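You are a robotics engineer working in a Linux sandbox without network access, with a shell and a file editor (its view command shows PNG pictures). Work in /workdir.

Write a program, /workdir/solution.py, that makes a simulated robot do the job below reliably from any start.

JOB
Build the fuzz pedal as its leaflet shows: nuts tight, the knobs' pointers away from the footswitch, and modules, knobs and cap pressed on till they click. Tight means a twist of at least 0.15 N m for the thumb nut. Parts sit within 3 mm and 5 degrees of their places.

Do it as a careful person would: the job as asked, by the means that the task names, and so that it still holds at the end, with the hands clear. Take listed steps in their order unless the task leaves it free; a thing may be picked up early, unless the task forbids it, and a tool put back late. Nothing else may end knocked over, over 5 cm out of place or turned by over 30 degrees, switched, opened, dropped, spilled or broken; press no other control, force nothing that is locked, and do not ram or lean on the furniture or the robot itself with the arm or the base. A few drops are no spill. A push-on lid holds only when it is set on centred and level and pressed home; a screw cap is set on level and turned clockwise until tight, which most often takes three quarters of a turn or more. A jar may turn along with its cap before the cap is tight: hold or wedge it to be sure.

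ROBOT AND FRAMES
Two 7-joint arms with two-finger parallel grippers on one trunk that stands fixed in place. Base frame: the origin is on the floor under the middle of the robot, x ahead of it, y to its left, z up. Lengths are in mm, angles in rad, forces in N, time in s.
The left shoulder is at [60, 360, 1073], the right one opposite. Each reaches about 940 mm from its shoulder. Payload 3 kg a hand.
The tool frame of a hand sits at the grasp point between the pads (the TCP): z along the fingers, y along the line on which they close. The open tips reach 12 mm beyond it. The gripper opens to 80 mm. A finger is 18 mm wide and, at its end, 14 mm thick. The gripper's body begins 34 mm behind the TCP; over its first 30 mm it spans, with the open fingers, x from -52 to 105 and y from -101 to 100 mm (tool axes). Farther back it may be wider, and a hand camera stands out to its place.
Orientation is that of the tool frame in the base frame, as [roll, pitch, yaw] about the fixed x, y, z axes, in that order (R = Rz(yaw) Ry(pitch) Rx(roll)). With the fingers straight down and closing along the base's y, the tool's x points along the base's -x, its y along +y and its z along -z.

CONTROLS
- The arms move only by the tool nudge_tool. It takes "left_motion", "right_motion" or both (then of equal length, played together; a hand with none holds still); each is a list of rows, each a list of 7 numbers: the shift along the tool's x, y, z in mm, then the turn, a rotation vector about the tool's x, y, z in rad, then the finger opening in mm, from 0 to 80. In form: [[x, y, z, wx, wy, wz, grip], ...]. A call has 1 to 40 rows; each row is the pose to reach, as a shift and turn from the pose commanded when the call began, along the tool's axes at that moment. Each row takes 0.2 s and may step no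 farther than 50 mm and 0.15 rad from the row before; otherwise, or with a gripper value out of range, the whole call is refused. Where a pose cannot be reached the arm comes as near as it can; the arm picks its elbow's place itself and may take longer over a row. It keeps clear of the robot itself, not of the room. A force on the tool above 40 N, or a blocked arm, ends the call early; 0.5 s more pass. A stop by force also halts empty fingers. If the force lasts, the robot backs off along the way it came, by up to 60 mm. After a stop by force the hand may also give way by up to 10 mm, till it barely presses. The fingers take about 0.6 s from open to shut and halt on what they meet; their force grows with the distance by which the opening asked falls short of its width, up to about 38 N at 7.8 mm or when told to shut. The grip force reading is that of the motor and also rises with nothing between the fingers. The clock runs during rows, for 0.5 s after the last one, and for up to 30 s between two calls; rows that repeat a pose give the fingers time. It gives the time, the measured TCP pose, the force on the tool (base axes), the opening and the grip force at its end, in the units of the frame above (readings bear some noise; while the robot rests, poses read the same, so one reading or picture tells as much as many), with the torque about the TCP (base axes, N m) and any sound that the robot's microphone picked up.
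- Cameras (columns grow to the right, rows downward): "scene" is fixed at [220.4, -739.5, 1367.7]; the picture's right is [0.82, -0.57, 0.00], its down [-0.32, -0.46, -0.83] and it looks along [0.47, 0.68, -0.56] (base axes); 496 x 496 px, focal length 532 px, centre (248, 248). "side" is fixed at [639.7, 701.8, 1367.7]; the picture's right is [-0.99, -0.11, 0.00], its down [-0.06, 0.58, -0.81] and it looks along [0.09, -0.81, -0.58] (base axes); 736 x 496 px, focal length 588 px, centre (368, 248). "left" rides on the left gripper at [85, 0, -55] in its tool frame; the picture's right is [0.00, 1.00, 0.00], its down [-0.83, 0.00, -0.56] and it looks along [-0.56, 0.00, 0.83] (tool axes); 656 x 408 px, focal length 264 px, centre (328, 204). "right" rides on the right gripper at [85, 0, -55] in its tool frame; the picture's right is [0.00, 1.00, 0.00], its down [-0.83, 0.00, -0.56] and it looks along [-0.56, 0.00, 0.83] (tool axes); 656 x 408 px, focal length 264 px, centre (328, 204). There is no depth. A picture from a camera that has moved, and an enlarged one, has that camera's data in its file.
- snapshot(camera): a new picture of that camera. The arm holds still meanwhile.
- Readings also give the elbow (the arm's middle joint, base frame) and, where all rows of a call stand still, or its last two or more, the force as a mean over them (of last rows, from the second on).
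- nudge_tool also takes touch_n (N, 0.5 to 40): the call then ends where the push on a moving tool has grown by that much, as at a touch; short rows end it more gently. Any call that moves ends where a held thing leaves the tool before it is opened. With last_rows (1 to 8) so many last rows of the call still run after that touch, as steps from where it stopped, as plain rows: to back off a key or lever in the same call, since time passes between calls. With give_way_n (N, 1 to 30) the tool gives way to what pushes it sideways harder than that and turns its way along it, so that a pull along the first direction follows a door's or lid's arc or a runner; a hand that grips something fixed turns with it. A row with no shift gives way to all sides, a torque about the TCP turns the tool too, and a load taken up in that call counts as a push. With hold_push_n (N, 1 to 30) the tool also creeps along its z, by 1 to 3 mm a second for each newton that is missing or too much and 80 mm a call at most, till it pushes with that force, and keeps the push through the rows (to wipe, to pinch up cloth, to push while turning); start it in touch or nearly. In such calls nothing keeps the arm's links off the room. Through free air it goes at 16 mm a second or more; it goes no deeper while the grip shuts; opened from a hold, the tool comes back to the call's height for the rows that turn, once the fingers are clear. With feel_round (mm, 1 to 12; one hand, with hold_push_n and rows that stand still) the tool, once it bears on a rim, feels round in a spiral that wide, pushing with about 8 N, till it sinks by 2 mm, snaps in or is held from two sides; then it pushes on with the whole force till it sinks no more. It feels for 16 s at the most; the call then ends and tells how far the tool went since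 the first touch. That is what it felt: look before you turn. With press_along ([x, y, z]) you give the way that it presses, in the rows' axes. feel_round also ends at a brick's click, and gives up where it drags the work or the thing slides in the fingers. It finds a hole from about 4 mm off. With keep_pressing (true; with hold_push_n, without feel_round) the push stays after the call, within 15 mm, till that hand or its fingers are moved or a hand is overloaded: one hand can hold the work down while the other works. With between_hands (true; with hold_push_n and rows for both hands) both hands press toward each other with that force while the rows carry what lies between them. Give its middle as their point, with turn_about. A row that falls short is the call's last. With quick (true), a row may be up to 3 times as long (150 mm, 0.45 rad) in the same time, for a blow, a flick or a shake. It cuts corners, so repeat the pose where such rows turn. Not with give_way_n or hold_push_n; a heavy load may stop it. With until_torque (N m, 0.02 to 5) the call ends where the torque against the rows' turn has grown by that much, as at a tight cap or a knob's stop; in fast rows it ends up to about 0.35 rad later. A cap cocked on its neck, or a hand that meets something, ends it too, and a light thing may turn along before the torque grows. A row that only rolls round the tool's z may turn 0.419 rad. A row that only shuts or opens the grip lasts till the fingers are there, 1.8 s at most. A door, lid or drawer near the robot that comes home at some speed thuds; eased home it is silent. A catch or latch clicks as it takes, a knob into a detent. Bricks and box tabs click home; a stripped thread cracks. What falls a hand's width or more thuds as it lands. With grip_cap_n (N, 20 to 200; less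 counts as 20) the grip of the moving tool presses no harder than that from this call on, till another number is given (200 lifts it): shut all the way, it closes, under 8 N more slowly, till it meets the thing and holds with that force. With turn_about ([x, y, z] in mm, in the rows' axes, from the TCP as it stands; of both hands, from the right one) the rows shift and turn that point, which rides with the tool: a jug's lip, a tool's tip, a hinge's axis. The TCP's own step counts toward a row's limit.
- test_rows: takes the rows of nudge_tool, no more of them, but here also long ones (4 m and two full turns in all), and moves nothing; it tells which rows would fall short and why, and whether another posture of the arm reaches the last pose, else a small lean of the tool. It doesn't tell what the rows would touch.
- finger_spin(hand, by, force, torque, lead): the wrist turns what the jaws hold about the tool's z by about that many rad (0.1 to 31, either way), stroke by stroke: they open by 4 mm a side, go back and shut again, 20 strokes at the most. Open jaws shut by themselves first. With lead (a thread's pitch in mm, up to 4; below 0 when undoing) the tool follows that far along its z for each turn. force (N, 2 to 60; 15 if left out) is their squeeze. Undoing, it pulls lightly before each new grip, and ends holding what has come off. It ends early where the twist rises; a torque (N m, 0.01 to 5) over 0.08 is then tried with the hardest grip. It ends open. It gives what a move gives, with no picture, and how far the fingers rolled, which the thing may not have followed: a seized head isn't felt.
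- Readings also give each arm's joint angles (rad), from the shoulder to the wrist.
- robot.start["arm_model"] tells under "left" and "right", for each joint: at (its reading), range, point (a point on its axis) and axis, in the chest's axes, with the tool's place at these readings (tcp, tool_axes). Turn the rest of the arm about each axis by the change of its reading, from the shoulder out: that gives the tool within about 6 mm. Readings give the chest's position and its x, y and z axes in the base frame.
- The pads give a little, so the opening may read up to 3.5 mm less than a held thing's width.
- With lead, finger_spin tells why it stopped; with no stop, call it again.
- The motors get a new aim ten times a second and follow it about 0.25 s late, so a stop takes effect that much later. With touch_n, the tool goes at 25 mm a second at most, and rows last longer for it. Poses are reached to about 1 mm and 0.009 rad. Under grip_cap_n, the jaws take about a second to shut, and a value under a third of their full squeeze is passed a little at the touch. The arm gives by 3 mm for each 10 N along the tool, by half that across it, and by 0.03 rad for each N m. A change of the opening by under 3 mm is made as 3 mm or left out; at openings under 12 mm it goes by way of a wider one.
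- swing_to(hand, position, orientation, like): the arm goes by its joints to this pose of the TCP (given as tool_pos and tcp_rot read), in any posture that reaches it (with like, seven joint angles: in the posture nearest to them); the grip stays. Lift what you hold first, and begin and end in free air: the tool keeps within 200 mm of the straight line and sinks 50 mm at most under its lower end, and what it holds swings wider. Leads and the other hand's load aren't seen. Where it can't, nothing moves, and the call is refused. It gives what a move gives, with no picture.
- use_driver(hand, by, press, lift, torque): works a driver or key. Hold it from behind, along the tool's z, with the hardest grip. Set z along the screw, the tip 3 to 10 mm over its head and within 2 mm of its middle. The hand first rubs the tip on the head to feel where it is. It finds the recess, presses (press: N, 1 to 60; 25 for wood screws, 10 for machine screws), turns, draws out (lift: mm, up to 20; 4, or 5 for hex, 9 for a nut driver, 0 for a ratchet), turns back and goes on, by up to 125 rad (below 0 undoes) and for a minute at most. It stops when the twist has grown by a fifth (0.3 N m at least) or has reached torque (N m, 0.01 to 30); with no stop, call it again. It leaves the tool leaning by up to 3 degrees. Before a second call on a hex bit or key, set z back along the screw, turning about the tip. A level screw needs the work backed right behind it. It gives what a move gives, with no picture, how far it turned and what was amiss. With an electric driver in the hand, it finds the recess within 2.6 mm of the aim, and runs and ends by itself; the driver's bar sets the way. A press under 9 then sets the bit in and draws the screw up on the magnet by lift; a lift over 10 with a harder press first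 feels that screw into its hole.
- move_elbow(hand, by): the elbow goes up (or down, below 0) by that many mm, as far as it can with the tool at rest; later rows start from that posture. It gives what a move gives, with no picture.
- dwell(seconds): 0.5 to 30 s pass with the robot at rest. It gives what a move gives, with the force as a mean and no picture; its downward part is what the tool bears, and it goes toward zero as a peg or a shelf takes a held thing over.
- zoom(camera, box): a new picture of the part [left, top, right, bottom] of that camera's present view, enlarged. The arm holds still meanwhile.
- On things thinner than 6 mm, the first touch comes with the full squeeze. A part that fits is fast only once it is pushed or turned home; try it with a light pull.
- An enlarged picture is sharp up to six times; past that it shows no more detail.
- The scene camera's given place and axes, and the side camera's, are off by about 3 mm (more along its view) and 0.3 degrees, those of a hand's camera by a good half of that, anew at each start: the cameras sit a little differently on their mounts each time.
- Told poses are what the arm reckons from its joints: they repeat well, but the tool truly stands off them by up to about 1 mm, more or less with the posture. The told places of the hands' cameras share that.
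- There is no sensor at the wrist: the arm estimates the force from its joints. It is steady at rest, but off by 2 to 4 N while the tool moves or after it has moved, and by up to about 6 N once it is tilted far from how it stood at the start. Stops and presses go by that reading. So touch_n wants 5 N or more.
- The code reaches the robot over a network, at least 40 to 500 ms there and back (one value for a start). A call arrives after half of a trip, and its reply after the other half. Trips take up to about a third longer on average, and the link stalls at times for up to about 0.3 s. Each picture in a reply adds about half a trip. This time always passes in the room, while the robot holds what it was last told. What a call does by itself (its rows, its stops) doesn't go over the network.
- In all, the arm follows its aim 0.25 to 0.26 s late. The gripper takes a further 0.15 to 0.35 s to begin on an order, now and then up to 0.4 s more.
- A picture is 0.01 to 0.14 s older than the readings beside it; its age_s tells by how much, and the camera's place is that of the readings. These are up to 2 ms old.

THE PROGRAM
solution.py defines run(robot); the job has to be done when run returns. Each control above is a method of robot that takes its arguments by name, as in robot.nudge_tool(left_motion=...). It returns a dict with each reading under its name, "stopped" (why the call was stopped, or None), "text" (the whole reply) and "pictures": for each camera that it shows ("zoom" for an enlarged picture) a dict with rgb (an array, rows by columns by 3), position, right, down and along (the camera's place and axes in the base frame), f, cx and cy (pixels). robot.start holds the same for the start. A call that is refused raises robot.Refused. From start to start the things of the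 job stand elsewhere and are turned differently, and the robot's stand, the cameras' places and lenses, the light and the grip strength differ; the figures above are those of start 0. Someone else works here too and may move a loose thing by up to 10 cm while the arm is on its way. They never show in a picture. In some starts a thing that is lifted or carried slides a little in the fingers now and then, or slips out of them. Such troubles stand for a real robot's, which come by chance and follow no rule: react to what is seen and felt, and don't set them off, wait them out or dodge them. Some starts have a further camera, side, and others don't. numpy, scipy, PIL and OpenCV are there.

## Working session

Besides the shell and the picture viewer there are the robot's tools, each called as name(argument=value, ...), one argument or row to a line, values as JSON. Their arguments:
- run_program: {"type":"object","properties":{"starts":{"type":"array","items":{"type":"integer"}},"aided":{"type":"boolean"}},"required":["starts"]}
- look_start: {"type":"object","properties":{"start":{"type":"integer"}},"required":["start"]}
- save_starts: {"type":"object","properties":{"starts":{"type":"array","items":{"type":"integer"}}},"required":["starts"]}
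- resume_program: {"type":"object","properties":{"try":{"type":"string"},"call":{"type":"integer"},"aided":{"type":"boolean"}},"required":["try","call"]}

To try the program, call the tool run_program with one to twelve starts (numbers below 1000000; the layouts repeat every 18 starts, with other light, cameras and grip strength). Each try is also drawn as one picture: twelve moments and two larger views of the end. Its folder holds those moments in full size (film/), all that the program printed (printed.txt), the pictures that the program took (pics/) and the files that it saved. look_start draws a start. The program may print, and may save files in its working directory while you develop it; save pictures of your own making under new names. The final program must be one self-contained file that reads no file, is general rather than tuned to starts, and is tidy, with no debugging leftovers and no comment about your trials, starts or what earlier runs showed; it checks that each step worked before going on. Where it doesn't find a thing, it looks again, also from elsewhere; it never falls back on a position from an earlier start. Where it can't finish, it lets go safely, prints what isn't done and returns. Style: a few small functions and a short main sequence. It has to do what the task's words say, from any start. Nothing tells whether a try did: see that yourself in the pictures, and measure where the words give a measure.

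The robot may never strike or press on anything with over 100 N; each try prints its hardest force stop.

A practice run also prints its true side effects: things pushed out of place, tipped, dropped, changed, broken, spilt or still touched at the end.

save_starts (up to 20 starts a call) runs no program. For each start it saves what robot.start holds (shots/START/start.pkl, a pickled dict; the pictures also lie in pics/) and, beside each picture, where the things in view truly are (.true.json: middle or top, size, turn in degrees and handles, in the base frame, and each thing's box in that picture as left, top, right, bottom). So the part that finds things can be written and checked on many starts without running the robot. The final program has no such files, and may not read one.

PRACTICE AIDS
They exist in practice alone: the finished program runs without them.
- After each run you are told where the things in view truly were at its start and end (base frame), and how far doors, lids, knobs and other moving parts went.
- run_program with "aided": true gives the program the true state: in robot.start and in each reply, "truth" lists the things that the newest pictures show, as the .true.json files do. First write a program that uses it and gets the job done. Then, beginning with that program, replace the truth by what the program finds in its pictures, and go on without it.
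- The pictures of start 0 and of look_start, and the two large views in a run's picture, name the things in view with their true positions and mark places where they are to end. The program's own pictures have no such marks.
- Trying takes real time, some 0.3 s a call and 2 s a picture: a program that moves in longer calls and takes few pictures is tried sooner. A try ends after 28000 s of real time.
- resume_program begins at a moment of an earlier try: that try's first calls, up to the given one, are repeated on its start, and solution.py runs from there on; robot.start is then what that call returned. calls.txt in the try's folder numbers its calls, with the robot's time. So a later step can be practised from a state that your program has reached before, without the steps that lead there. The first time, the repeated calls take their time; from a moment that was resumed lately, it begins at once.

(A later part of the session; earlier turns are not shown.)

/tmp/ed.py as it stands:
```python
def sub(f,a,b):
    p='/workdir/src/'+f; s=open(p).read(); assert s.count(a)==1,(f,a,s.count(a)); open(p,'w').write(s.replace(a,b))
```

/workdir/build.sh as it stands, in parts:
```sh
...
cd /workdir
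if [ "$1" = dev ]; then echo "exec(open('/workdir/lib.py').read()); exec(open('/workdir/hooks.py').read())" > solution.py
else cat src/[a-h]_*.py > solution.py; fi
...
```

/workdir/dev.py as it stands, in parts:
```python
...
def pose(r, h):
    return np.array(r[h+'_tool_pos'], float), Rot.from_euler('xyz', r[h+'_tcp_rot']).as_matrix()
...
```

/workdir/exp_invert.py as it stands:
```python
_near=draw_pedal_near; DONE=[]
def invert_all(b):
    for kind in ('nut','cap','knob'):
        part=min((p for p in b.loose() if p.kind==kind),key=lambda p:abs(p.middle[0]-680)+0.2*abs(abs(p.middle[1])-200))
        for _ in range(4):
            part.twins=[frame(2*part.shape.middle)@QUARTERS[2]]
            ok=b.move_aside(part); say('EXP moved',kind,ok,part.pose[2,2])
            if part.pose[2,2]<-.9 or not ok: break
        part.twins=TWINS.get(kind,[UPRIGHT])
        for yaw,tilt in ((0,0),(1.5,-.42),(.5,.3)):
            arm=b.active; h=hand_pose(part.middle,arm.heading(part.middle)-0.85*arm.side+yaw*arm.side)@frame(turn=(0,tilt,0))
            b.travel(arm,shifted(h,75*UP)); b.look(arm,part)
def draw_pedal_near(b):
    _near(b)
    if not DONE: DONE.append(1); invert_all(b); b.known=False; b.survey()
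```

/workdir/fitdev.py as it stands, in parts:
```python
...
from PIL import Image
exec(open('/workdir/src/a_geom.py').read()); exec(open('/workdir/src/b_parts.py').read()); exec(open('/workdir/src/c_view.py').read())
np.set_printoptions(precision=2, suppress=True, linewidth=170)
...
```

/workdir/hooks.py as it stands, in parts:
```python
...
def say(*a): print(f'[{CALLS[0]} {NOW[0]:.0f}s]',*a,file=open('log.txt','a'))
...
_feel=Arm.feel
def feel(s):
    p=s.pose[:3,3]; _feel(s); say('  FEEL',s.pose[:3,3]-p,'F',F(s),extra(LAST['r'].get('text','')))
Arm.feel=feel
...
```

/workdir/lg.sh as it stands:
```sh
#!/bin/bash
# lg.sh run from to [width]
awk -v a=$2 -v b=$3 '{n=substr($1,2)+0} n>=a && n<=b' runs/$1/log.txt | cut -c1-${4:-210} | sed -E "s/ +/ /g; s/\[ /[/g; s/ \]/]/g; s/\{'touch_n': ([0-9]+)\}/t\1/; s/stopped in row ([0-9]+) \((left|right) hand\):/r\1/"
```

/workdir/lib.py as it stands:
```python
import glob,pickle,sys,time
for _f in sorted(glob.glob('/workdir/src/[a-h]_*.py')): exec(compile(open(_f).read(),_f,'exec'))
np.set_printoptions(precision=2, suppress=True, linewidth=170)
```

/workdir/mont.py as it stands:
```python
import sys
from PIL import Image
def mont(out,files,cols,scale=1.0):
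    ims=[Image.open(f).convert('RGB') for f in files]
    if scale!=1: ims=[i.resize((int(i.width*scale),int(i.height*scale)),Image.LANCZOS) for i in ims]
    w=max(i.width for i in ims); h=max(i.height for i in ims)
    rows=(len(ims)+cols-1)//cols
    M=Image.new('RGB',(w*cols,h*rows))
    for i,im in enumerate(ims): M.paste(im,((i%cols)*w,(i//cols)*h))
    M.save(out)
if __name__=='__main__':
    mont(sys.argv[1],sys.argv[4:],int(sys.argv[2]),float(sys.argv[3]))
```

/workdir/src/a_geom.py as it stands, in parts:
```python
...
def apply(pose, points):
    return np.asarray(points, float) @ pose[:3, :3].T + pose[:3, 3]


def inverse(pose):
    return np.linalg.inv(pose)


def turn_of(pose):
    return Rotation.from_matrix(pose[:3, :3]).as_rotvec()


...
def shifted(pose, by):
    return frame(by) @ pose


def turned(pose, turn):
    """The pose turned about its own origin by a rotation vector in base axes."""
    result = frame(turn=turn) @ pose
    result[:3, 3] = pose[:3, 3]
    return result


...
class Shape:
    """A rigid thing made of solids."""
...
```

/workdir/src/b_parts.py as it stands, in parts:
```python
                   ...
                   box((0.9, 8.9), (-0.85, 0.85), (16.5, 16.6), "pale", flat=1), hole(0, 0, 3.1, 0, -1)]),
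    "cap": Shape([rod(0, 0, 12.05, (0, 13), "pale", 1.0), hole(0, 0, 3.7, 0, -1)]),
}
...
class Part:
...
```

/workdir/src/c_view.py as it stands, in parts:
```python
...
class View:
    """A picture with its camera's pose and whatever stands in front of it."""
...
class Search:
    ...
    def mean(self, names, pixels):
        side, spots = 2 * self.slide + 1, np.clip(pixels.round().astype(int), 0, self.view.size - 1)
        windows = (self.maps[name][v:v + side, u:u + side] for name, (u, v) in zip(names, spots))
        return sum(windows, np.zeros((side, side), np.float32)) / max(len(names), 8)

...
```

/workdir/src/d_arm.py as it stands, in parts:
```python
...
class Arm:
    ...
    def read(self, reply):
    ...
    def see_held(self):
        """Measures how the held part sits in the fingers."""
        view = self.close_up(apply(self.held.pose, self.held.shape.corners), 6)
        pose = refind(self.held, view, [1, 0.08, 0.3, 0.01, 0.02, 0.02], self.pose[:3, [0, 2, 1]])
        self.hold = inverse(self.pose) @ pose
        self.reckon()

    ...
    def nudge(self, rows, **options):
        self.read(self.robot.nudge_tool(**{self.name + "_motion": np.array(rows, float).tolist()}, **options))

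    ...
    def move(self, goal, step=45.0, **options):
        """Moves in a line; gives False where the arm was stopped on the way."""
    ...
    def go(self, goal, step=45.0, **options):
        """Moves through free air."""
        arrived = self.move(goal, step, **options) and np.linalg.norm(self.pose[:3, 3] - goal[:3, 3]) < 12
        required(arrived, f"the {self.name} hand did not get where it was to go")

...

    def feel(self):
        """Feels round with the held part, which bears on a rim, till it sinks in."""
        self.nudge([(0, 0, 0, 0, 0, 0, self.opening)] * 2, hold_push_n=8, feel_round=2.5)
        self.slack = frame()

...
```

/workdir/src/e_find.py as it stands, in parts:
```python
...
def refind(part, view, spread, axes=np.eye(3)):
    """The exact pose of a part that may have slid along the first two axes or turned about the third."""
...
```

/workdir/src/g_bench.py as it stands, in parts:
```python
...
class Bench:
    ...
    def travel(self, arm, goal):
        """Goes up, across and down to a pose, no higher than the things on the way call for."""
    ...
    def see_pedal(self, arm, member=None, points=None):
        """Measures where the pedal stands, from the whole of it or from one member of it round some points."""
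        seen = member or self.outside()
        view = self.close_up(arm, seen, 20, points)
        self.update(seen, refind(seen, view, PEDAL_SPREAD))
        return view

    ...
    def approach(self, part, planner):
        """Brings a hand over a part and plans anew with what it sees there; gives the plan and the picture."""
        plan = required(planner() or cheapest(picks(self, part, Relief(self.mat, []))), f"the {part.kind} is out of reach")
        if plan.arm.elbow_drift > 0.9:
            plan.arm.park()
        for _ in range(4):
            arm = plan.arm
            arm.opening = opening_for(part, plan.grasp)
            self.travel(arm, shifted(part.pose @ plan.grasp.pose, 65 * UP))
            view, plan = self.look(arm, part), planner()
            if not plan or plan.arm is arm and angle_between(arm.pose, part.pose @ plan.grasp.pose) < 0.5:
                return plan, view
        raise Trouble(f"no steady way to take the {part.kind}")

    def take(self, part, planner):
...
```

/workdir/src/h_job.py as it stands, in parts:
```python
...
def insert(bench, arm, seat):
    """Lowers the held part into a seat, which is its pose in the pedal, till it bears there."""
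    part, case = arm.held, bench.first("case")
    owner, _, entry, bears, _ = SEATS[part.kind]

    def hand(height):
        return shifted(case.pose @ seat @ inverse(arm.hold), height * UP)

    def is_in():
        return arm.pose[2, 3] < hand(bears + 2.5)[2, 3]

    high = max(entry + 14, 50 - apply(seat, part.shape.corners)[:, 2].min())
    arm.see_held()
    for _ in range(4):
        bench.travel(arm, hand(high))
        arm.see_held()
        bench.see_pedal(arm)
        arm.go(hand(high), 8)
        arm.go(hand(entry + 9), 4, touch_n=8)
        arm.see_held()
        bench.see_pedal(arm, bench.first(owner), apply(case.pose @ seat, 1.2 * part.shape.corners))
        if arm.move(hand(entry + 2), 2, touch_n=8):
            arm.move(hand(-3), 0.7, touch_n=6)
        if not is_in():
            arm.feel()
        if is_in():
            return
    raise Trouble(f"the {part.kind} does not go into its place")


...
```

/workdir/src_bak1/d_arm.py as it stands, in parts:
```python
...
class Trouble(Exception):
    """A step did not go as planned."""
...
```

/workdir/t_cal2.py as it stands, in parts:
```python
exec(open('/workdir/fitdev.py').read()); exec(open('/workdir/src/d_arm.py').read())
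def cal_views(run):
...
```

View /workdir/v/a.jpg

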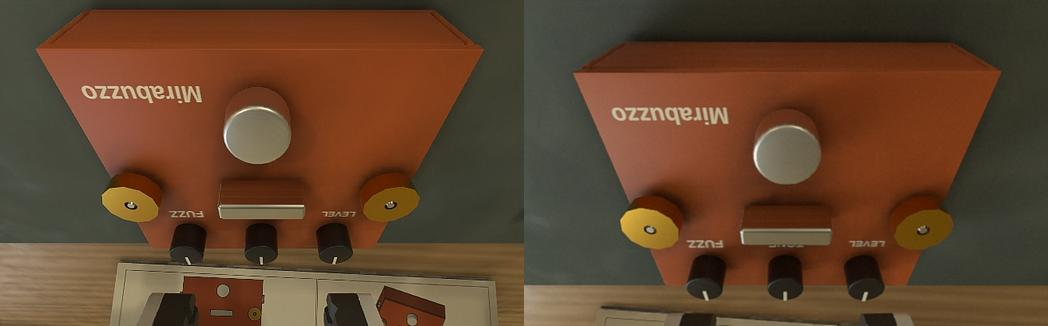

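```bash
cd /workdir; D=runs/048_start20/o; python mont.py v/a.jpg 3 0.7 $D/0673_cap.jpg $D/0676_cap.jpg $D/0680_cap.jpg "$D/0681_shut case.jpg" $D/0687_cap.jpg $D/0691_cap.jpg "$D/0692_shut case.jpg" runs/048_start26/o/0067_knob.jpg "runs/048_start26/o/0413_shut case.jpg"; ./lg.sh 048_start20 749 762 190; grep -h "refind cap" runs/04[368]*/log.txt | sed -E 's/ +/ /g; s/\[ /[/g' | awk '{print $6, $(NF-13),$(NF-12),$(NF-11),$(NF-10),$(NF-9),$(NF-8),$(NF-7),$(NF-6),$(NF-5),$(NF-4),$NF}' | head -40
```

```text
[749 1556s] r 2 [617.93 -342.79 762.21] e [0. 0. 0.1] [0. 0. -0.] F [0.2 0.2 -0.8] g 0.0 22.5 q 
[749 1556s] TOOK right w 24.1 cost 0.01 tilt 0.00 final
[750 1556s] refind cap m 0.90/2 [618.24 -342.59 746.49] yaw 10.6 lean 0.1 d [0.11 -0.01 0.] [-0. 0. 0.] | T [0.2 -0.6 -2.] yaw -36 tilt 0
[751 1558s] r 7 [617.8 -342.41 827.73] e [-0.3 0.4 -0.04] [-0. -0. -0.] F [-2.1 0. -0.5] g 0.0 22.5 q 
[752 1561s] r 10 [652.6 1.59 833.93] e [-0.21 0.52 -0.02] [-0. 2. 1.] F [-1.6 0.1 -0.8] g 0.0 22.5 q [0.6 0.7 -0. 0. 0.8 -0.2]
[753 1561s] refind cap m 0.89/2 [652.5 1.7 818.19] yaw 28.3 lean 0.1 d [-0.01 -0.02 0.01] [0.1 -0.1 -0.] | T [0.5 -0.3 -1.3] yaw -18 tilt 0
[754 1561s] refind shut case m 0.77/2 [690.05 0.95 786.87] yaw -1.7 lean 0.1 d [0.25 0.75 -0.18] [-0. 0. 0.] | T [1. -1.1 -19.9] yaw -2 tilt 0
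[755 1564s] r 3 [653.21 1.97 833.9] e [0.13 0.12 0.15] [0. 1. -3.] F [-2.7 0.6 -0.2] g 0.0 22.5 q 
[756 1565s] r 4 [653.01 1.67 828.8] e [-0.07 -0.18 0.05] [0. 1. -3.] F [-0.7 0.1 -0.1] g 0.0 22.5 t8 q 
[757 1565s] refind cap m 0.84/2 [653.11 1.97 813.5] yaw 28.3 lean 0.2 d [-0.01 -0.01 0.] [-0. 0. 0.1] | T [0.1 -0. -2.] yaw -18 tilt 0
[758 1565s] refind shut case m 0.84/2 [689.95 0.87 786.87] yaw -1.8 lean 0.1 d [-0.1 -0.08 0.] [-0. -0. -0.1] | T [0.9 -1.1 -19.9] yaw -2 tilt 0
[759 1568s] r 6 [653.24 1.97 821.93] e [0.26 0.14 0.18] [0. 1. 2.] F [-1.3 0.6 -1.5] g 0.0 22.5 t8 q 
[760 1574s] r 24 [653.54 2.07 809.93] e [0.56 0.24 3.18] [0. 1. 2.] F [-0.8 0.2 -0.2] g 0.0 22.5 t6 r23 TOUCH q 
[760 1574s] INSERTED cap [0.59 -0.04 0.18] yaw 0.1 lean 0.1
[761 1577s] r 40 [654.24 2.57 809.53] e [0.7 0.5 39.6] [5. -8. 2.] F [-1.4 0.6 3.3] g 0.0 22.5 t24 r15 TOUCH q 
[762 1582s] r 40 [654.24 2.67 806.03] e [0.7 0.6 36.1] [-1. 1. 4.] F [-1.5 -0.9 0.7] g 0.0 22.5 t30 heard: snap | r22 TOUCH q 
0.92/1 0.02] [1.3 -0.7 0.1] | T [0.8 0. -1. ] 0
0.97/1 0. ] [0.2 -0.3 0.1] | T [-0. 0.7 -1.1] 2
0.92/1 -0.03 0.01] [0. -0.1 0.1] | T [0.5 0.4 -1.3] 2
0.89/2 0.02] [-0.2 -1.2 0. ] | T [0.3 -1. -0.8] 0
0.89/2 0.01 -0.01] [-0.1 -0.2 0.1] | T [0.3 -0.1 -0.2] 2
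0.65/2 0.03 -0.01] [-0. -0.2 0.1] | T [-0.6 -1. -0.7] 2
0.81/2 0.01] [0.5 -0.4 0. ] | T [0.2 1.1 -2.1] 0
0.97/2 [1.3 -0.7 -0. ] | T [0.9 1.2 -2. ] 1
0.95/1 -0.06 0.02] [0.3 -0.1 -0.1] | T [1.1 1.3 -1.6] 2
0.88/2 0.29 0.03] [0.7 0.4 -0.1] | T [-0.5 -0. -2.4] 0
0.90/2 [1. 1.4 0. ] | T [-1.2 0.3 -2. ] 1
0.87/2 ] [0.1 -0. 0. ] | T [-0.9 0. -2.3] 3
0.88/2 0.21 0.02] [2. 3.1 -0.1] | T [-0.8 -0.5 -2.8] 1
0.80/2 0.01] [0.4 0.6 0. ] | T [-0.3 -0.4 -3.2] 2
0.86/2 ] [1.5 2.3 0. ] | T [-1.7 0.3 -2.8] 1
0.78/2 -0. 0.01] [0.2 0.3 0.1] | T [-0.7 0.3 -2.7] 3
0.80/2 0.22 -0.02] [1.8 2.8 0.1] | T [-1.1 -0.1 -3.4] 1
0.81/2 -0.08 0.06] [0.3 0.5 0.1] | T [-0.9 0.3 -3.4] 3
0.90/2 ] [-0. 0. 0.] | T [0.2 -0.6 -2. ] 0
0.89/2 0.01] [0.1 -0.1 -0. ] | T [0.5 -0.3 -1.3] 0
0.84/2 ] [-0. 0. 0.1] | T [0.1 -0. -2. ] 0
0.82/2 ] [0.1 -0.1 -0. ] | T [-0.2 -0.5 -1.7] 0
0.89/2 ] [0.2 0. -0. ] | T [0.3 -0.2 -0.7] 0
0.89/2 0.01] [0.2 0. -0. ] | T [-0.7 -1. -1.3] 1
```

View /workdir/v/a.jpg

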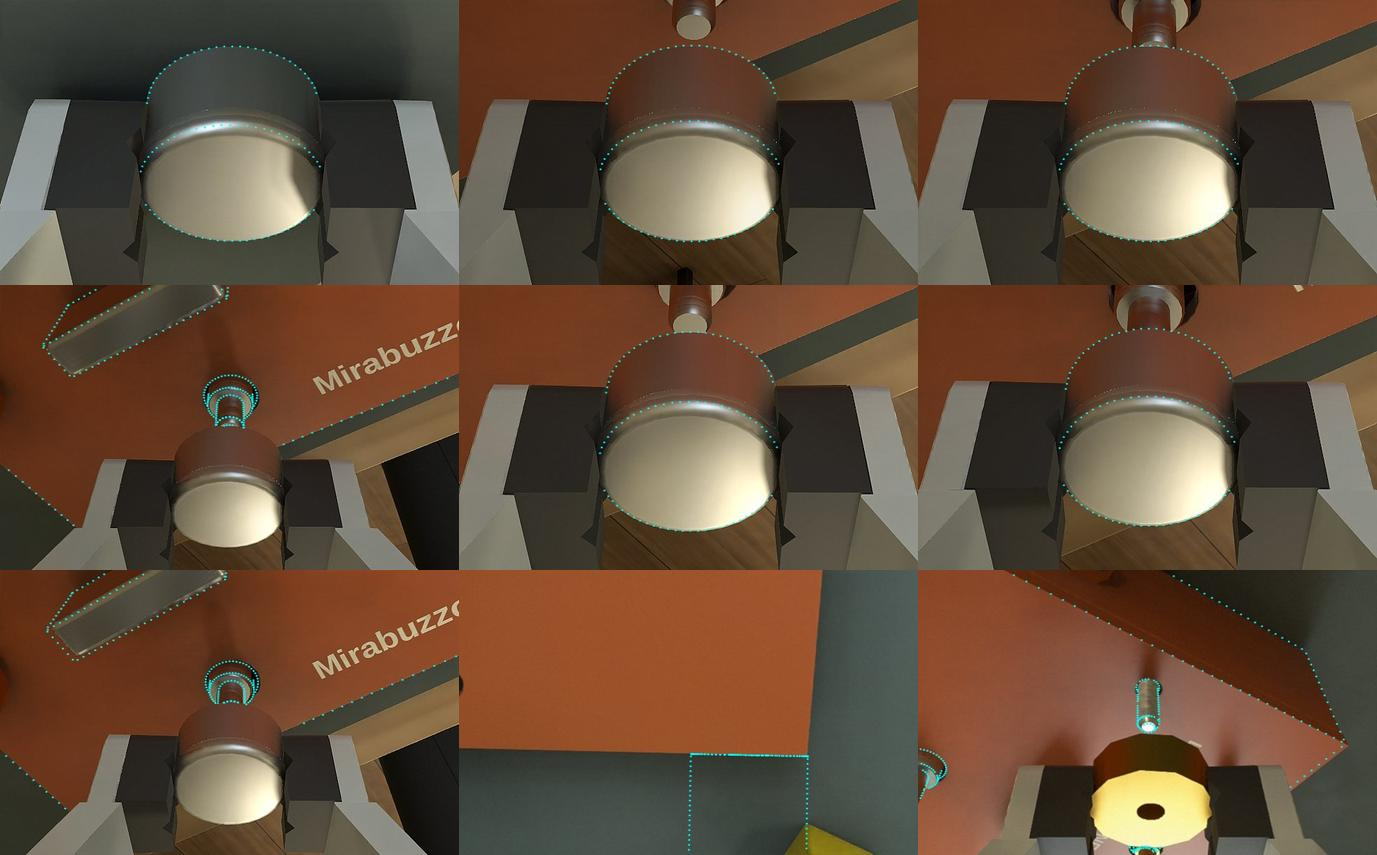

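```bash
cd /workdir; python - <<'E'
import glob,re,collections
C=collections.Counter()
for f in sorted(glob.glob('runs/0[34]*/log.txt')):
    L=open(f).read().split('\n'); kind=None
    for i,l in enumerate(L):
        m=re.search(r'TAKE (\w+)',l)
        if m: kind=m.group(1)
        if 'INSERTED' in l: C[kind,'ins']+=1
        if 'FEEL' in l:
            ok='INSERTED' in L[i+1]; C[kind,'feel',ok]+=1
            print(f.split('/')[1],kind,ok,re.sub(r' +',' ',l)[:130].replace('tool went since the first touch',''))
print(sorted(C.items(),key=str))
E
```

```text
038_start36 battery True [101 185s] FEEL [-3.6 -0.4 -9.4] F [-1.1 2. -0.4] the left : [-2.8, -0.5, -9.0] | stopped in row 2 
038_start36 knob True [373 750s] FEEL [ 1.2 -1.6 -10.4] F [-2. -1.1 2.3] the right : [1.6, -1.9, -10.0] | stopped in row 
038_start36 cap True [527 1004s] FEEL [ 1.3 -2. -8.7] F [-0.2 0.5 2.7] the right : [1.2, -2.2, -7.9] | stopped in row 2 
038_start38 knob True [404 808s] FEEL [ -1.2 -0.1 -10.4] F [-0.3 -1.8 2.1] the right : [-1.5, -0.1, -10.0] | stopped in r
038_start47 battery True [68 132s] FEEL [-3.2 -1.4 -9.1] F [-0.8 -0.4 2.6] the left : [-3.2, -1.4, -8.2] | stopped in row 2 
038_start48 battery True [86 162s] FEEL [-3.6 -1.6 -8.5] F [ 0.2 -0.1 -0.6] the left : [-3.6, -1.6, -8.3] | stopped in row 2
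038_start48 red True [172 306s] FEEL [-0.7 -0.2 -5.4] F [-0.2 -0.7 1.6] the right : [-1.0, -0.6, -5.0] | stopped in row 
038_start48 yellow True [249 451s] FEEL [-2.8 0.7 -6.1] F [-0.6 1. 0.6] the left : [-2.9, 1.0, -5.5] | stopped in row 2 (le
038_start49 knob True [414 837s] FEEL [-1. -2.4 -9.6] F [ 0.4 -1.1 0.7] the right : [-1.3, -2.8, 0.3] | stopped in row 2 
038_start50 battery True [83 165s] FEEL [-1.6 0.4 -8.6] F [-2.1 -0.3 4. ] the left : [-1.7, 0.5, -7.9] | stopped in row 2 (l
038_start52 battery True [69 151s] FEEL [ 0. -1.3 -9. ] F [-1.8 1.5 0.3] the left : [0.8, -1.5, -8.5] | stopped in row 2 (le
038_start52 red True [170 348s] FEEL [ 0.6 1.2 -5.9] F [-0.8 -0.4 1.3] the left : [0.2, 1.6, -5.3] | stopped in row 2 (l
038_start52 yellow True [264 538s] FEEL [-4.4 1.1 -2.2] F [ 0. -0.3 2. ] the left : [-4.5, 1.4, 0.4] | stopped in row 2 (le
038_start52 nut True [314 642s] FEEL [ 0.5 -1.1 -8.5] F [0.3 0.8 1.3] the right : [0.6, -1.2, -7.9] | stopped in row 2 (
038_start52 nut True [349 760s] FEEL [ 0.5 -0.1 -8.3] F [ 0. -0.1 0.7] the right : [0.6, -0.1, -7.9] | stopped in row 2 
038_start53 battery True [81 145s] FEEL [-3.4 -1.3 -9.4] F [-0.9 -0.2 0.6] the left : [-3.0, -1.4, -8.6] | stopped in row 2 
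038_start53 red True [183 339s] FEEL [ 1.1 0.3 -7.6] F [-0.3 0.8 5. ] the left : [0.6, 0.1, -1.6]
038_start53 yellow False [251 453s] FEEL [-1.7 0.3 -0.8] F [-0.8 0.1 1.2] the left : [-1.6, 0.7, -0.4] | stopped in row 2 (l
038_start53 yellow True [262 471s] FEEL [-1.2 1.3 -5.3] F [-1. 0.4 1.8] the left : [-1.2, 1.6, -5.0] | stopped in row 2 (le
039_start37 battery True [68 154s] FEEL [-1.1 -1.2 -9.4] F [0.6 1.9 1.2] the left : [-1.2, -1.2, -9.1] | stopped in row 2 (l
039_start37 yellow True [175 387s] FEEL [-2.4 1.9 -2.8] F [-0.5 -0.7 1.7] the right : [-2.3, 1.5, 0.4] | stopped in row 2 (
039_start39 knob True [416 882s] FEEL [ -0.5 -0.2 -10.8] F [1. 0.5 2.4] the left : [-1.3, 0.2, -10.0] | stopped in row 2 
039_start39 knob True [480 999s] FEEL [ -0.9 0.5 -10.6] F [-2.4 -0.5 2.3] the right : [-1.4, 0.6, -10.0] | stopped in row
039_start40 battery True [102 205s] FEEL [-3.1 -0.7 -8.7] F [-0.2 1.2 2.7] the left : [-3.1, -0.5, -8.1] | stopped in row 2 
039_start42 battery True [100 205s] FEEL [-3.7 -2.3 -8.4] F [0.3 0. 2.4] the left : [-3.8, -2.2, -8.1] | stopped in row 2 (l
039_start42 knob True [320 715s] FEEL [ -1.6 -1.8 -10.7] F [-0.4 0.3 1.9] the left : [-2.2, -1.8, -10.0] | stopped in row
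039_start42 knob True [348 765s] FEEL [ -0.2 -1.6 -10.6] F [-2.8 -2.6 2.3] the right : [0.3, -2.0, -9.9] | stopped in row
039_start42 knob True [382 824s] FEEL [ -0.7 -2.5 -10.2] F [-3. -1.5 3.2] the right : [-1.0, -2.7, -10.0] | stopped in ro
039_start43 red True [193 352s] FEEL [-1.7 0.5 -5.7] F [-0.2 1.4 0.7] the left : [-1.7, 0.5, -5.3] | stopped in row 2 (l
039_start43 nut True [358 641s] FEEL [-0.1 1.8 -7.3] F [-5.5 3.5 4.3] the left : [-0.1, 1.3, 0.0] | stopped in row 2 (le
039_start43 knob True [429 878s] FEEL [ -0.6 -1.3 -10.4] F [-0.6 3.4 2. ] the left : [-1.0, -1.1, -10.0] | stopped in row
039_start43 knob True [458 928s] FEEL [ -0.4 -2.1 -10.6] F [-0.2 0.7 1. ] the right : [-0.8, -2.2, -10.0] | stopped in ro
039_start43 knob True [501 1005s] FEEL [ 0.9 0.1 -10.5] F [-1. 0.5 1.4] the right : [0.6, 0.2, -10.2] | stopped in row 2 
039_start43 cap False [536 1077s] FEEL [ 3.7 -0.2 -1.4] F [-2.1 0.2 7.3] the right : [3.3, -0.6, -1.0]
039_start43 cap False [547 1106s] FEEL [ 4.5 -1.2 -3.3] F [-8.1 -3. 1.6] the right : [4.2, -1.2, -3.6]
039_start43 cap False [558 1135s] FEEL [ 6.7 0.6 -1.2] F [-6.9 -1.6 1.6] the right : [6.3, 0.4, -1.7]
039_start43 cap False [569 1165s] FEEL [ 4.6 -1.9 -0.3] F [-7.1 -0.6 8.1] the right : [4.2, -2.4, -0.2]
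039_start43 cap False [615 1247s] FEEL [ 2.4 -2.7 -2. ] F [-0.6 6.9 9.7] the left : [1.5, -2.5, -1.7]
039_start44 knob True [467 996s] FEEL [ -1.4 3. -10.9] F [-5.1 1.5 11.5] the right : [1.1, 0.9, -0.6]
039_start45 red True [196 388s] FEEL [ 0. 0.9 -5.9] F [0.2 1.3 2.9] the left : [-0.6, 1.2, -5.5] | stopped in row 2 (lef
039_start45 red True [242 474s] FEEL [-2. -0.8 -2.9] F [0.9 1.5 3.4] the left : [-2.1, -0.3, 0.2] | stopped in row 2 (le
039_start45 knob True [449 938s] FEEL [ -2.5 0.6 -10.1] F [-0.9 0.7 1.9] the right : [-2.3, 0.9, -10.1] | stopped in row 
039_start45 knob True [476 985s] FEEL [ -1.8 1.4 -10.2] F [0. 0.9 3.5] the right : [-1.9, 1.3, -10.0] | stopped in row 2 
039_start47 battery True [67 135s] FEEL [-1.4 -1.2 -8.6] F [0.5 1.1 0.7] the left : [-1.6, -1.0, -7.8] | stopped in row 2 (l
039_start48 battery True [85 170s] FEEL [-3.7 -1.3 -8.9] F [0.4 0.7 0.9] the left : [-3.5, -1.4, -8.4] | stopped in row 2 (l
039_start48 red True [186 371s] FEEL [-1.3 1.2 -4.7] F [1.2 0.6 0.4] the left : [-1.8, 1.9, -0.3] | stopped in row 2 (le
039_start48 yellow True [255 491s] FEEL [ 0.5 -0.4 -5.8] F [-0.3 0.7 1.6] the left : [0.4, -0.1, -5.5] | stopped in row 2 (
039_start51 battery True [97 225s] FEEL [-3.4 -1.6 -8.9] F [ 0. 1.4 -0.6] the left : [-3.8, -1.4, -8.4] | stopped in row 2 (
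039_start51 knob True [438 1052s] FEEL [ -0.7 0.9 -10.7] F [ 1.5 0. -0.2] the left : [-1.2, 0.9, -10.4] | stopped in row 
039_start51 knob True [466 1109s] FEEL [-3. -1.1 -9.8] F [-0.1 0.7 2.1] the right : [-3.1, -1.6, 0.2] | stopped in row 2 
039_start53 yellow True [247 474s] FEEL [-1.5 0.1 -3.7] F [-1.2 0.1 5.3] the left : [-1.0, -0.1, -3.2]
043_start57 red True [147 259s] FEEL [-2.8 2.2 -6.6] F [1.3 0.7 1.2] the left : [-3.2, 2.3, -5.7] | stopped in row 2 (le
043_start57 knob True [393 780s] FEEL [ -2.6 0.8 -10.8] F [0.3 0.6 1. ] the left : [-2.7, 0.9, -10.5] | stopped in row 2 
043_start61 yellow True [279 491s] FEEL [ 1.1 1.4 -6. ] F [-0.5 -0.1 3.2] the left : [0.8, 1.7, -5.5] | stopped in row 2 (l
043_start61 knob True [531 1016s] FEEL [ -1.4 -2.3 -10.2] F [2. 1.4 0.3] the right : [-2.0, -2.5, 1.0] | stopped in row 2
044_start20 battery True [164 334s] FEEL [-2.2 1.4 -8.9] F [-0.4 -0.2 2.4] the left : [-2.3, 1.3, -8.7] | stopped in row 2 (
044_start20 knob True [512 1057s] FEEL [ -1.8 -0.8 -10.7] F [-2.6 -2.1 1.3] the right : [-2.3, -0.6, -10.2] | stopped in 
044_start26 knob True [477 969s] FEEL [ 0.6 0.6 -10.5] F [-0.1 1.5 2.4] the left : [0.3, 0.9, -10.2] | stopped in row 2 (
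046_start57 red True [114 281s] FEEL [ 0. 1.2 -5.9] F [0.5 0.6 2.1] the left : [-0.2, 1.3, -5.3] | stopped in row 2 (lef
048_start20 yellow True [348 689s] FEEL [ 2.1 1.6 -5.6] F [-0.1 -0.6 2.5] the left : [1.8, 2.2, -5.5] | stopped in row 2 (l
048_start20 cap False [684 1412s] FEEL [-1.2 2.2 -0.6] F [-3.7 -4.1 6. ] the right : [-1.6, 2.2, -0.1]
048_start20 cap False [695 1442s] FEEL [-0.7 2.9 -0.5] F [-4.2 -3.5 8.4] the right : [-0.6, 2.4, 0.1]
048_start20 cap False [706 1472s] FEEL [ 1.9 -3.1 -0.9] F [-1. 3.6 6.5] the right : [1.2, -2.8, -0.3]
048_start20 cap False [717 1502s] FEEL [ 2.4 -0.4 -0.5] F [-0.2 1. 5.8] the right : [1.8, -0.3, 0.0]
048_start26 nut True [416 793s] FEEL [ 0.3 2.4 -8.2] F [-2. 1.7 3.1] the left : [0.3, 2.5, -8.0] | stopped in row 2 (lef
[(('battery', 'feel', True), 13), (('battery', 'ins'), 49), (('board', 'ins'), 47), (('cap', 'feel', False), 9), (('cap', 'feel', True), 1), (('cap', 'ins'), 27), (('knob', 'feel', True), 20), (('knob', 'ins'), 88), (('lid', 'ins'), 43), (('nut', 'feel', True), 4), (('nut', 'ins'), 83), (('red', 'feel', True), 9), (('red', 'ins'), 73), (('yellow', 'feel', False), 1), (('yellow', 'feel', True), 8), (('yellow', 'ins'), 72)]
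```

```bash
cd /workdir; cat > /tmp/d.py <<'E'
exec(open('/workdir/lib.py').read())
def load(f):
    h=open(f,'rb')
    while True:
        try: yield pickle.load(h)
        except EOFError: return
D=[]
for f in sorted(glob.glob('runs/0[34]*/fits.pkl')):
    ds=[d for d in load(f) if d['what']=='refind' and d['kind']=='cap']
    D+=[(f.split('/')[1],d) for d in ds[:2]]
print(len(D))
def view(d): return View(cv2.imdecode(d['jpg'],1),d['f'],d['centre'],d['cam'],d['grey'],[(FINGER if a=='FINGER' else SHAPES[a],b) for a,b in d['screens']])
V=[view(d) for _,d in D]
for R,H,rd in [(12.05,13,1.0),(12.05,13,1.3),(12.05,13,1.6),(12.05,13.2,1.3),(12.0,13,1.3),(12.0,13,1.6),(12.0,13,2.0),(12.05,13,2.0)]:
    sh=Shape([rod(0,0,R,(0,H),'pale',rd)]); out=[]
    for (n,d),v in zip(D,V):
        sp,ax=d['args']; p=d['pose']; p=turned(p,np.zeros(3))
        for _ in range(4): p,m=fit(sh,p,[v],sp,1.5,ax)
        out.append([np.degrees(turn_of(p@inverse(d['pose']))@ax[:,2]),(p[:3,3]-d['pose'][:3,3])@ax[:,0],m])
    out=np.array(out); print(R,H,rd,'tilt mean/sd/max',out[:,0].mean().round(2),out[:,0].std().round(2),np.abs(out[:,0]).max().round(1),'x',out[:,1].mean().round(2),out[:,1].std().round(2),'m',out[:,2].mean().round(2),out[:,2].min().round(2))
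E
python /tmp/d.py
```

```text
40
12.05 13 1.0 tilt mean/sd/max 0.31 0.69 1.4 x -0.4 0.22 m 0.86 0.7
12.05 13 1.3 tilt mean/sd/max -0.39 0.57 1.7 x -0.49 0.22 m 0.9 0.72
12.05 13 1.6 tilt mean/sd/max -1.2 0.57 2.6 x -0.61 0.22 m 0.92 0.76
12.05 13.2 1.3 tilt mean/sd/max 0.77 0.47 1.5 x -0.34 0.23 m 0.9 0.73
12.0 13 1.3 tilt mean/sd/max -0.79 0.6 2.3 x -0.48 0.22 m 0.9 0.74
12.0 13 1.6 tilt mean/sd/max -1.6 0.59 3.1 x -0.62 0.22 m 0.92 0.76
12.0 13 2.0 tilt mean/sd/max -2.71 0.56 4.1 x -0.82 0.22 m 0.91 0.77
12.05 13 2.0 tilt mean/sd/max -2.31 0.56 3.7 x -0.81 0.22 m 0.93 0.76
```

```bash
cd /workdir; python - <<'E'
s=open('/tmp/d.py').read()
s=s[:s.index('for R,H,rd')].replace('ds[:2]','ds[:3]')+'''
for R,H,rd in [(12.05,13,1.0),(12.05,13.07,1.3),(12.05,13.2,1.6),(12.05,13.35,2.0),(12.1,13.1,1.6)]:
    sh=Shape([rod(0,0,R,(0,H),'pale',rd)]); out=[]
    for i,((n,d),v) in enumerate(zip(D,V)):
        first=next(e for m,e in D if m==n); sp,ax=d['args']; part=Part('cap',d['cam']@inverse(first['cam'])@first['pose']); part.shape=sh; p0=part.pose
        for _ in range(3): part.pose=refind(part,v,sp,ax)
        p=part.pose; out.append([np.degrees(turn_of(p@inverse(p0))@ax[:,2]),(p[:3,3]-p0[:3,3])@ax[:,0],fit(sh,p,[v],sp,1.5,ax)[1]])
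    out=np.array(out); print(R,H,rd,'tilt mean/sd/max',out[:,0].mean().round(2),out[:,0].std().round(2),np.abs(out[:,0]).max().round(1),'x',out[:,1].mean().round(2),out[:,1].std().round(2),'m',out[:,2].mean().round(2),out[:,2].min().round(2), [(D[i][0][:3]+D[i][0][-2:],out[i,0].round(1)) for i in np.flatnonzero(np.abs(out[:,0])>2)])
'''
open('/tmp/d.py','w').write(s)
E
python /tmp/d.py | sed 's/np.float64//g'
```

```text
60
12.05 13 1.0 tilt mean/sd/max -0.16 0.85 2.5 x -0.47 0.25 m 0.82 0.55 [('04657', (-2.5)), ('04820', (-2.2))]
12.05 13.07 1.3 tilt mean/sd/max -0.39 0.62 1.8 x -0.49 0.26 m 0.85 0.56 []
12.05 13.2 1.6 tilt mean/sd/max -0.43 0.6 1.7 x -0.49 0.26 m 0.87 0.56 []
12.05 13.35 2.0 tilt mean/sd/max -0.64 0.6 1.9 x -0.52 0.26 m 0.88 0.57 []
12.1 13.1 1.6 tilt mean/sd/max -0.66 0.59 1.9 x -0.59 0.26 m 0.87 0.57 []
```

```bash
cd /workdir; python - <<'E'
exec(open('/tmp/ed.py').read())
sub('b_parts.py','rod(0, 0, 12.05, (0, 13), "pale", 1.0)','rod(0, 0, 12.05, (0, 13.15), "pale", 1.4)')
sub('d_arm.py','''    def feel(self):
        """Feels round with the held part, which bears on a rim, till it sinks in."""
        self.nudge([(0, 0, 0, 0, 0, 0, self.opening)] * 2, hold_push_n=8, feel_round=2.5)''','''    def feel(self, width):
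        """Feels round with the held part, which bears on a rim, till it sinks in."""
        self.nudge([(0, 0, 0, 0, 0, 0, self.opening)] * 2, hold_push_n=8, feel_round=width)''')
sub('h_job.py','''    for _ in range(4):
        bench.travel(arm, hand(high))''','''    for width in (2.5, 4, 4, 5.5):
        bench.travel(arm, hand(high))''')
sub('h_job.py','arm.feel()','arm.feel(width)')
sub('g_bench.py','''        for _ in range(4):
            arm = plan.arm
''','''        for _ in range(3):
            arm = plan.arm
''')
sub('g_bench.py','''                return plan, view
        raise Trouble(f"no steady way to take the {part.kind}")
''','''                break
        return plan, view
''')
s=open('hooks.py').read()
s=s.replace("def feel(s):\n    p=s.pose[:3,3]; _feel(s);","def feel(s,w):\n    p=s.pose[:3,3]; _feel(s,w);").replace("say('  FEEL',","say('  FEEL',w,")
open('hooks.py','w').write(s)
E
mv exp.py exp_invert.py
cat > exp.py <<'E'
_ins=insert
def insert(bench,arm,seat):
    part,case=arm.held,bench.first('case'); entry=10
    def hand(h,off=(0,0,0)): return shifted(case.pose@seat@inverse(arm.hold),h*UP+off)
    arm.see_held()
    for w in (2.5,4,6):
        for off in ((2,0,0),(0,2,0),(-2,0,0),(0,-2,0)):
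            bench.travel(arm,hand(24)); arm.go(hand(19),4); arm.see_held()
            bench.see_pedal(arm,bench.first('lid'),apply(case.pose@seat,1.2*part.shape.corners))
            if arm.move(hand(12,off),2,touch_n=8): arm.move(hand(-3,off),0.7,touch_n=6)
            h0=(arm.pose-hand(0))[:3,3]
            if h0[2]>3.7: arm.feel(w)
            say('EXP',w,off,h0,(arm.pose-hand(0))[:3,3])
    _ins(bench,arm,seat)
E
grep CHECKPOINT runs/048_start26/log.txt | tail -3
```

```text
[535 1106s] CHECKPOINT mountknob real 1186s
[566 1168s] CHECKPOINT mountcap real 1257s
[619 1257s] CHECKPOINT slide_pedal real 1349s
```

resume_program(
  try="048_start26",
  call=566,
  aided=true,
)

```text
start 26: the program ran to its end; ended at 1487 s after 167 calls; force stops 1, the hardest at 40 N; side effects: none; picture: runs/049_start26/film.png
truly, at the start (base frame, mm): nine volt battery middle [652.0, 439.0, 757.0], turned -86.0 degrees; circuit board middle [763.0, 397.0, 770.0], turned -39.0 degrees; pedal lid middle [803.0, -165.0, 767.0], turned -59.0 degrees; red clipping module middle [630.0, 33.0, 754.0], turned -72.0 degrees; yellow clipping module middle [696.0, 33.0, 754.0], turned -115.0 degrees; thumb nut middle [847.0, 231.0, 754.0], turned -38.0 degrees; thumb nut middle [609.0, 176.0, 754.0], turned -1.0 degrees; pedal knob middle [610.0, -149.0, 756.0], turned 159.0 degrees; pedal knob middle [641.0, -83.0, 756.0], turned 71.0 degrees; pedal knob middle [695.0, -295.0, 751.0], turned 38.0 degrees; footswitch cap middle [689.0, -30.0, 754.0], turned -22.0 degrees; pedal board middle [753.0, 86.0, 748.0], turned -90.0 degrees; pedal case middle [808.0, 86.0, 776.0], turned -90.0 degrees
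truly, at the end (base frame, mm): nine volt battery middle [777.0, 125.0, 763.0], turned -90.0 degrees; circuit board middle [809.0, 88.0, 782.0], turned -91.0 degrees; pedal lid middle [808.0, 87.0, 798.0], turned -90.0 degrees; red clipping module middle [824.0, 109.0, 771.0], turned 89.0 degrees; yellow clipping module middle [823.0, 67.0, 771.0], turned 89.0 degrees; thumb nut middle [810.0, 148.0, 797.0], turned -102.0 degrees; thumb nut middle [810.0, 27.0, 797.0], turned -118.0 degrees; pedal knob middle [848.0, 129.0, 801.0], turned -90.0 degrees; pedal knob middle [848.0, 87.0, 801.0], turned -91.0 degrees; pedal knob middle [847.0, 45.0, 801.0], turned -89.0 degrees; footswitch cap middle [771.0, 88.0, 801.0], turned -114.0 degrees
real 1472s
```

```bash
cd /workdir; grep "RESTORED\|EXP\|FEEL\|TROUBLE\|INSERTED\|refind cap" runs/049_start26/log.txt | sed -E 's/ +/ /g; s/tool went since the first touch//' | cut -c1-170
```

```text
[566 1168s] RESTORED /workdir/cp/mountcap_566_1167.6.pkl
[606 1232s] refind cap m 0.89/2 [ 632.61 -181.88 746.86] yaw -122.3 lean 0.1 d [0.52 0.04 0.01] [ 0.1 -0.1 -0. ] | T [-0.4 -0.9 -1.6] yaw -22 tilt 0
[610 1238s] refind cap m 0.97/1 [654.34 11.45 814.1 ] yaw -120.5 lean 0.5 d [ 0.04 -0.04 0.02] [ 0.3 -0. -0. ] | T [-0.6 -0.6 -1.3] yaw -21 tilt 0
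[614 1252s] FEEL 2.5 [-2.2 2.8 -7.8] F [-1.6 -2.7 0.6] the right : [-2.2, 3.0, -7.3] | stopped in row 2 (right hand): it sank and bears again, or is held from two sides
[614 1252s] EXP 2.5 (2, 0, 0) [2.11 0.5 8.34] [-0.09 3.3 0.54]
[618 1256s] refind cap m 0.96/1 [654.07 10.93 812.63] yaw -120.0 lean 4.9 d [-0.07 -0.11 -0.03] [-4.9 0.2 -0. ] | T [ 0.1 -0.5 -1.8] yaw -22 tilt 7
[621 1264s] EXP 2.5 (0, 2, 0) [0.38 2.57 0.15] [0.38 2.57 0.15]
[625 1268s] refind cap m 0.96/1 [655.15 11.75 812.75] yaw -120.0 lean 1.2 d [-0. 0.01 0.02] [-1.2 0.2 -0. ] | T [ 0.2 -0.1 -1.7] yaw -21 tilt 2
[629 1277s] FEEL 2.5 [ 1.7 1.9 -8.5] F [-0.4 0. -0.3] the right : [1.6, 1.2, -8.0] | stopped in row 2 (right hand): it sank and bears again, or is held from two sides
[629 1277s] EXP 2.5 (-2, 0, 0) [-2.26 -0.2 8.02] [-0.56 1.7 -0.48]
[633 1281s] refind cap m 0.96/1 [655.3 11.86 813.42] yaw -119.8 lean 1.4 d [0.02 0.27 0.07] [ 1.3 -0. 0. ] | T [-0.7 -0.3 -2. ] yaw -22 tilt 0
[637 1293s] FEEL 2.5 [ 0.7 3.7 -8.1] F [-1.5 -0.3 1.4] the right : [0.8, 3.1, -7.7] | stopped in row 2 (right hand): it sank and bears again, or is held from two sides
[637 1293s] EXP 2.5 (0, -2, 0) [ 0.36 -1.94 8.18] [1.06 1.76 0.08]
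[641 1297s] refind cap m 0.96/1 [655.01 12.94 813. ] yaw -119.9 lean 4.4 d [-0.07 0.6 0.12] [ 4.5 0.1 -0. ] | T [ 0. 0.4 -1.4] yaw -22 tilt 4
[645 1312s] FEEL 4 [-2.6 4. -7.8] F [-1.4 -2. 2.9] the right : [-2.7, 3.7, -7.3] | stopped in row 2 (right hand): it sank and bears again, or is held from two sides
[645 1312s] EXP 4 (2, 0, 0) [2.15 0.27 7.74] [-0.45 4.27 -0.06]
[649 1316s] refind cap m 0.94/1 [654.97 11.43 812.3 ] yaw -120.3 lean 3.8 d [ 0.05 -0.27 -0.02] [-3.8 0.1 0. ] | T [-1. 0.9 -2.1] yaw -24 tilt 8
[653 1327s] FEEL 4 [-1.4 1.4 -8.2] F [-0.7 0. 2.6] the right : [-1.6, 1.8, -7.9] | stopped in row 2 (right hand): it sank and bears again, or is held from two sides
[653 1327s] EXP 4 (0, 2, 0) [0.06 3.04 7.55] [-1.34 4.44 -0.65]
[657 1331s] refind cap m 0.95/1 [655.92 11.66 813.29] yaw -120.3 lean 0.6 d [0.03 0.15 0.03] [-0.8 0. -0. ] | T [-0.1 0.7 -2.1] yaw -24 tilt 3
[661 1342s] FEEL 4 [ 0.7 3.1 -8.7] F [-1.2 -0.1 0.3] the right : [0.8, 3.3, -8.0] | stopped in row 2 (right hand): it sank and bears again, or is held from two sides
[661 1342s] EXP 4 (-2, 0, 0) [-1.55 0.13 7.56] [-0.85 3.23 -1.14]
[665 1346s] refind cap m 0.95/1 [655.18 12.74 813.43] yaw -119.8 lean 2.0 d [0.01 0.19 0.06] [ 2. 0. -0.1] | T [ 0.2 0.5 -2. ] yaw -23 tilt 0
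[669 1361s] FEEL 4 [ 0.6 4.7 -8.4] F [ 0.5 1.6 -0.7] the right : [0.3, 4.7, -8.0] | stopped in row 2 (right hand): it sank and bears again, or is held from two sides
[669 1361s] EXP 4 (0, -2, 0) [ 0.13 -1.47 7.44] [ 0.73 3.23 -0.96]
[673 1365s] refind cap m 0.96/1 [655.39 12.89 812.89] yaw -120.3 lean 3.5 d [-0.01 0.25 0.07] [ 3.4 -0. -0.1] | T [ 0.4 0.5 -2.6] yaw -24 tilt 1
[677 1380s] FEEL 6 [-2.7 4.1 -8.4] F [ 0.8 -0.8 1.7] the right : [-2.5, 4.1, -7.9] | stopped in row 2 (right hand): it sank and bears again, or is held from two sides
[677 1380s] EXP 6 (2, 0, 0) [ 2.44 -0.01 7.71] [-0.26 4.09 -0.69]
[681 1384s] refind cap m 0.93/1 [655.66 12.33 812.53] yaw -120.0 lean 1.1 d [-0.01 0.15 0.03] [ 0.9 0. -0. ] | T [-0.3 1.2 -2.9] yaw -23 tilt 3
[685 1395s] FEEL 6 [-0.9 2. -8.1] F [-1.6 -0.6 -0.1] the right : [-0.9, 1.8, -7.9] | stopped in row 2 (right hand): it sank and bears again, or is held from two sides
[685 1395s] EXP 6 (0, 2, 0) [-0.07 2.13 7.14] [-0.97 4.13 -0.96]
[689 1399s] refind cap m 0.92/1 [655.25 12.24 812.56] yaw -120.0 lean 0.6 d [0. 0.01 0.03] [ 0.5 0. -0. ] | T [-0.7 1.2 -2.9] yaw -23 tilt 3
[693 1411s] FEEL 6 [ 2.7 1.4 -8.5] F [-0.8 -1.4 1.5] the right : [2.5, 1.3, -8.0] | stopped in row 2 (right hand): it sank and bears again, or is held from two sides
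[693 1411s] EXP 6 (-2, 0, 0) [-2.18 0.46 7.48] [ 0.52 1.86 -1.02]
[697 1415s] refind cap m 0.90/1 [655.59 12.77 812.6 ] yaw -120.1 lean 1.2 d [0.04 0.09 0.03] [ 1.2 -0. -0. ] | T [-0.4 0.6 -2.8] yaw -24 tilt 3
[701 1430s] FEEL 6 [-0.3 5.4 -9.1] F [-1.3 -1.3 1.5] the right : [-0.4, 5.3, -8.6] | stopped in row 2 (right hand): it sank and bears again, or is held from two sides
[701 1430s] EXP 6 (0, -2, 0) [-0.06 -1.94 7.7 ] [-0.36 3.46 -1.4 ]
[702 1430s] refind cap m 0.96/2 [655.46 15.13 794.22] yaw -120.5 lean 1.2 d [-0.09 -1.06 1.28] [1.1 0. 0.1] | T [-0.6 -0. -1.2] yaw -24 tilt 1
[705 1433s] refind cap m 0.96/1 [656.31 12.35 817.59] yaw -120.4 lean 0.2 d [-0. -0.02 0.03] [-0.2 0. 0.1] | T [-0.7 -0.6 -1.8] yaw -24 tilt 2
[709 1436s] refind cap m 0.95/1 [655.48 12.68 813.02] yaw -120.8 lean 0.2 d [-0.01 -0.03 0.03] [-0.1 -0. 0.1] | T [-0.5 -0.3 -1.4] yaw -25 tilt 1
[713 1447s] FEEL 2.5 [-1.3 2.1 -8.7] F [-1.4 0.7 2. ] the right : [-1.3, 1.9, -8.1] | stopped in row 2 (right hand): it sank and bears again, or is held from two sides
[713 1447s] INSERTED cap [-1.83 -2.14 -0.12] yaw -0.0 lean 0.2
```

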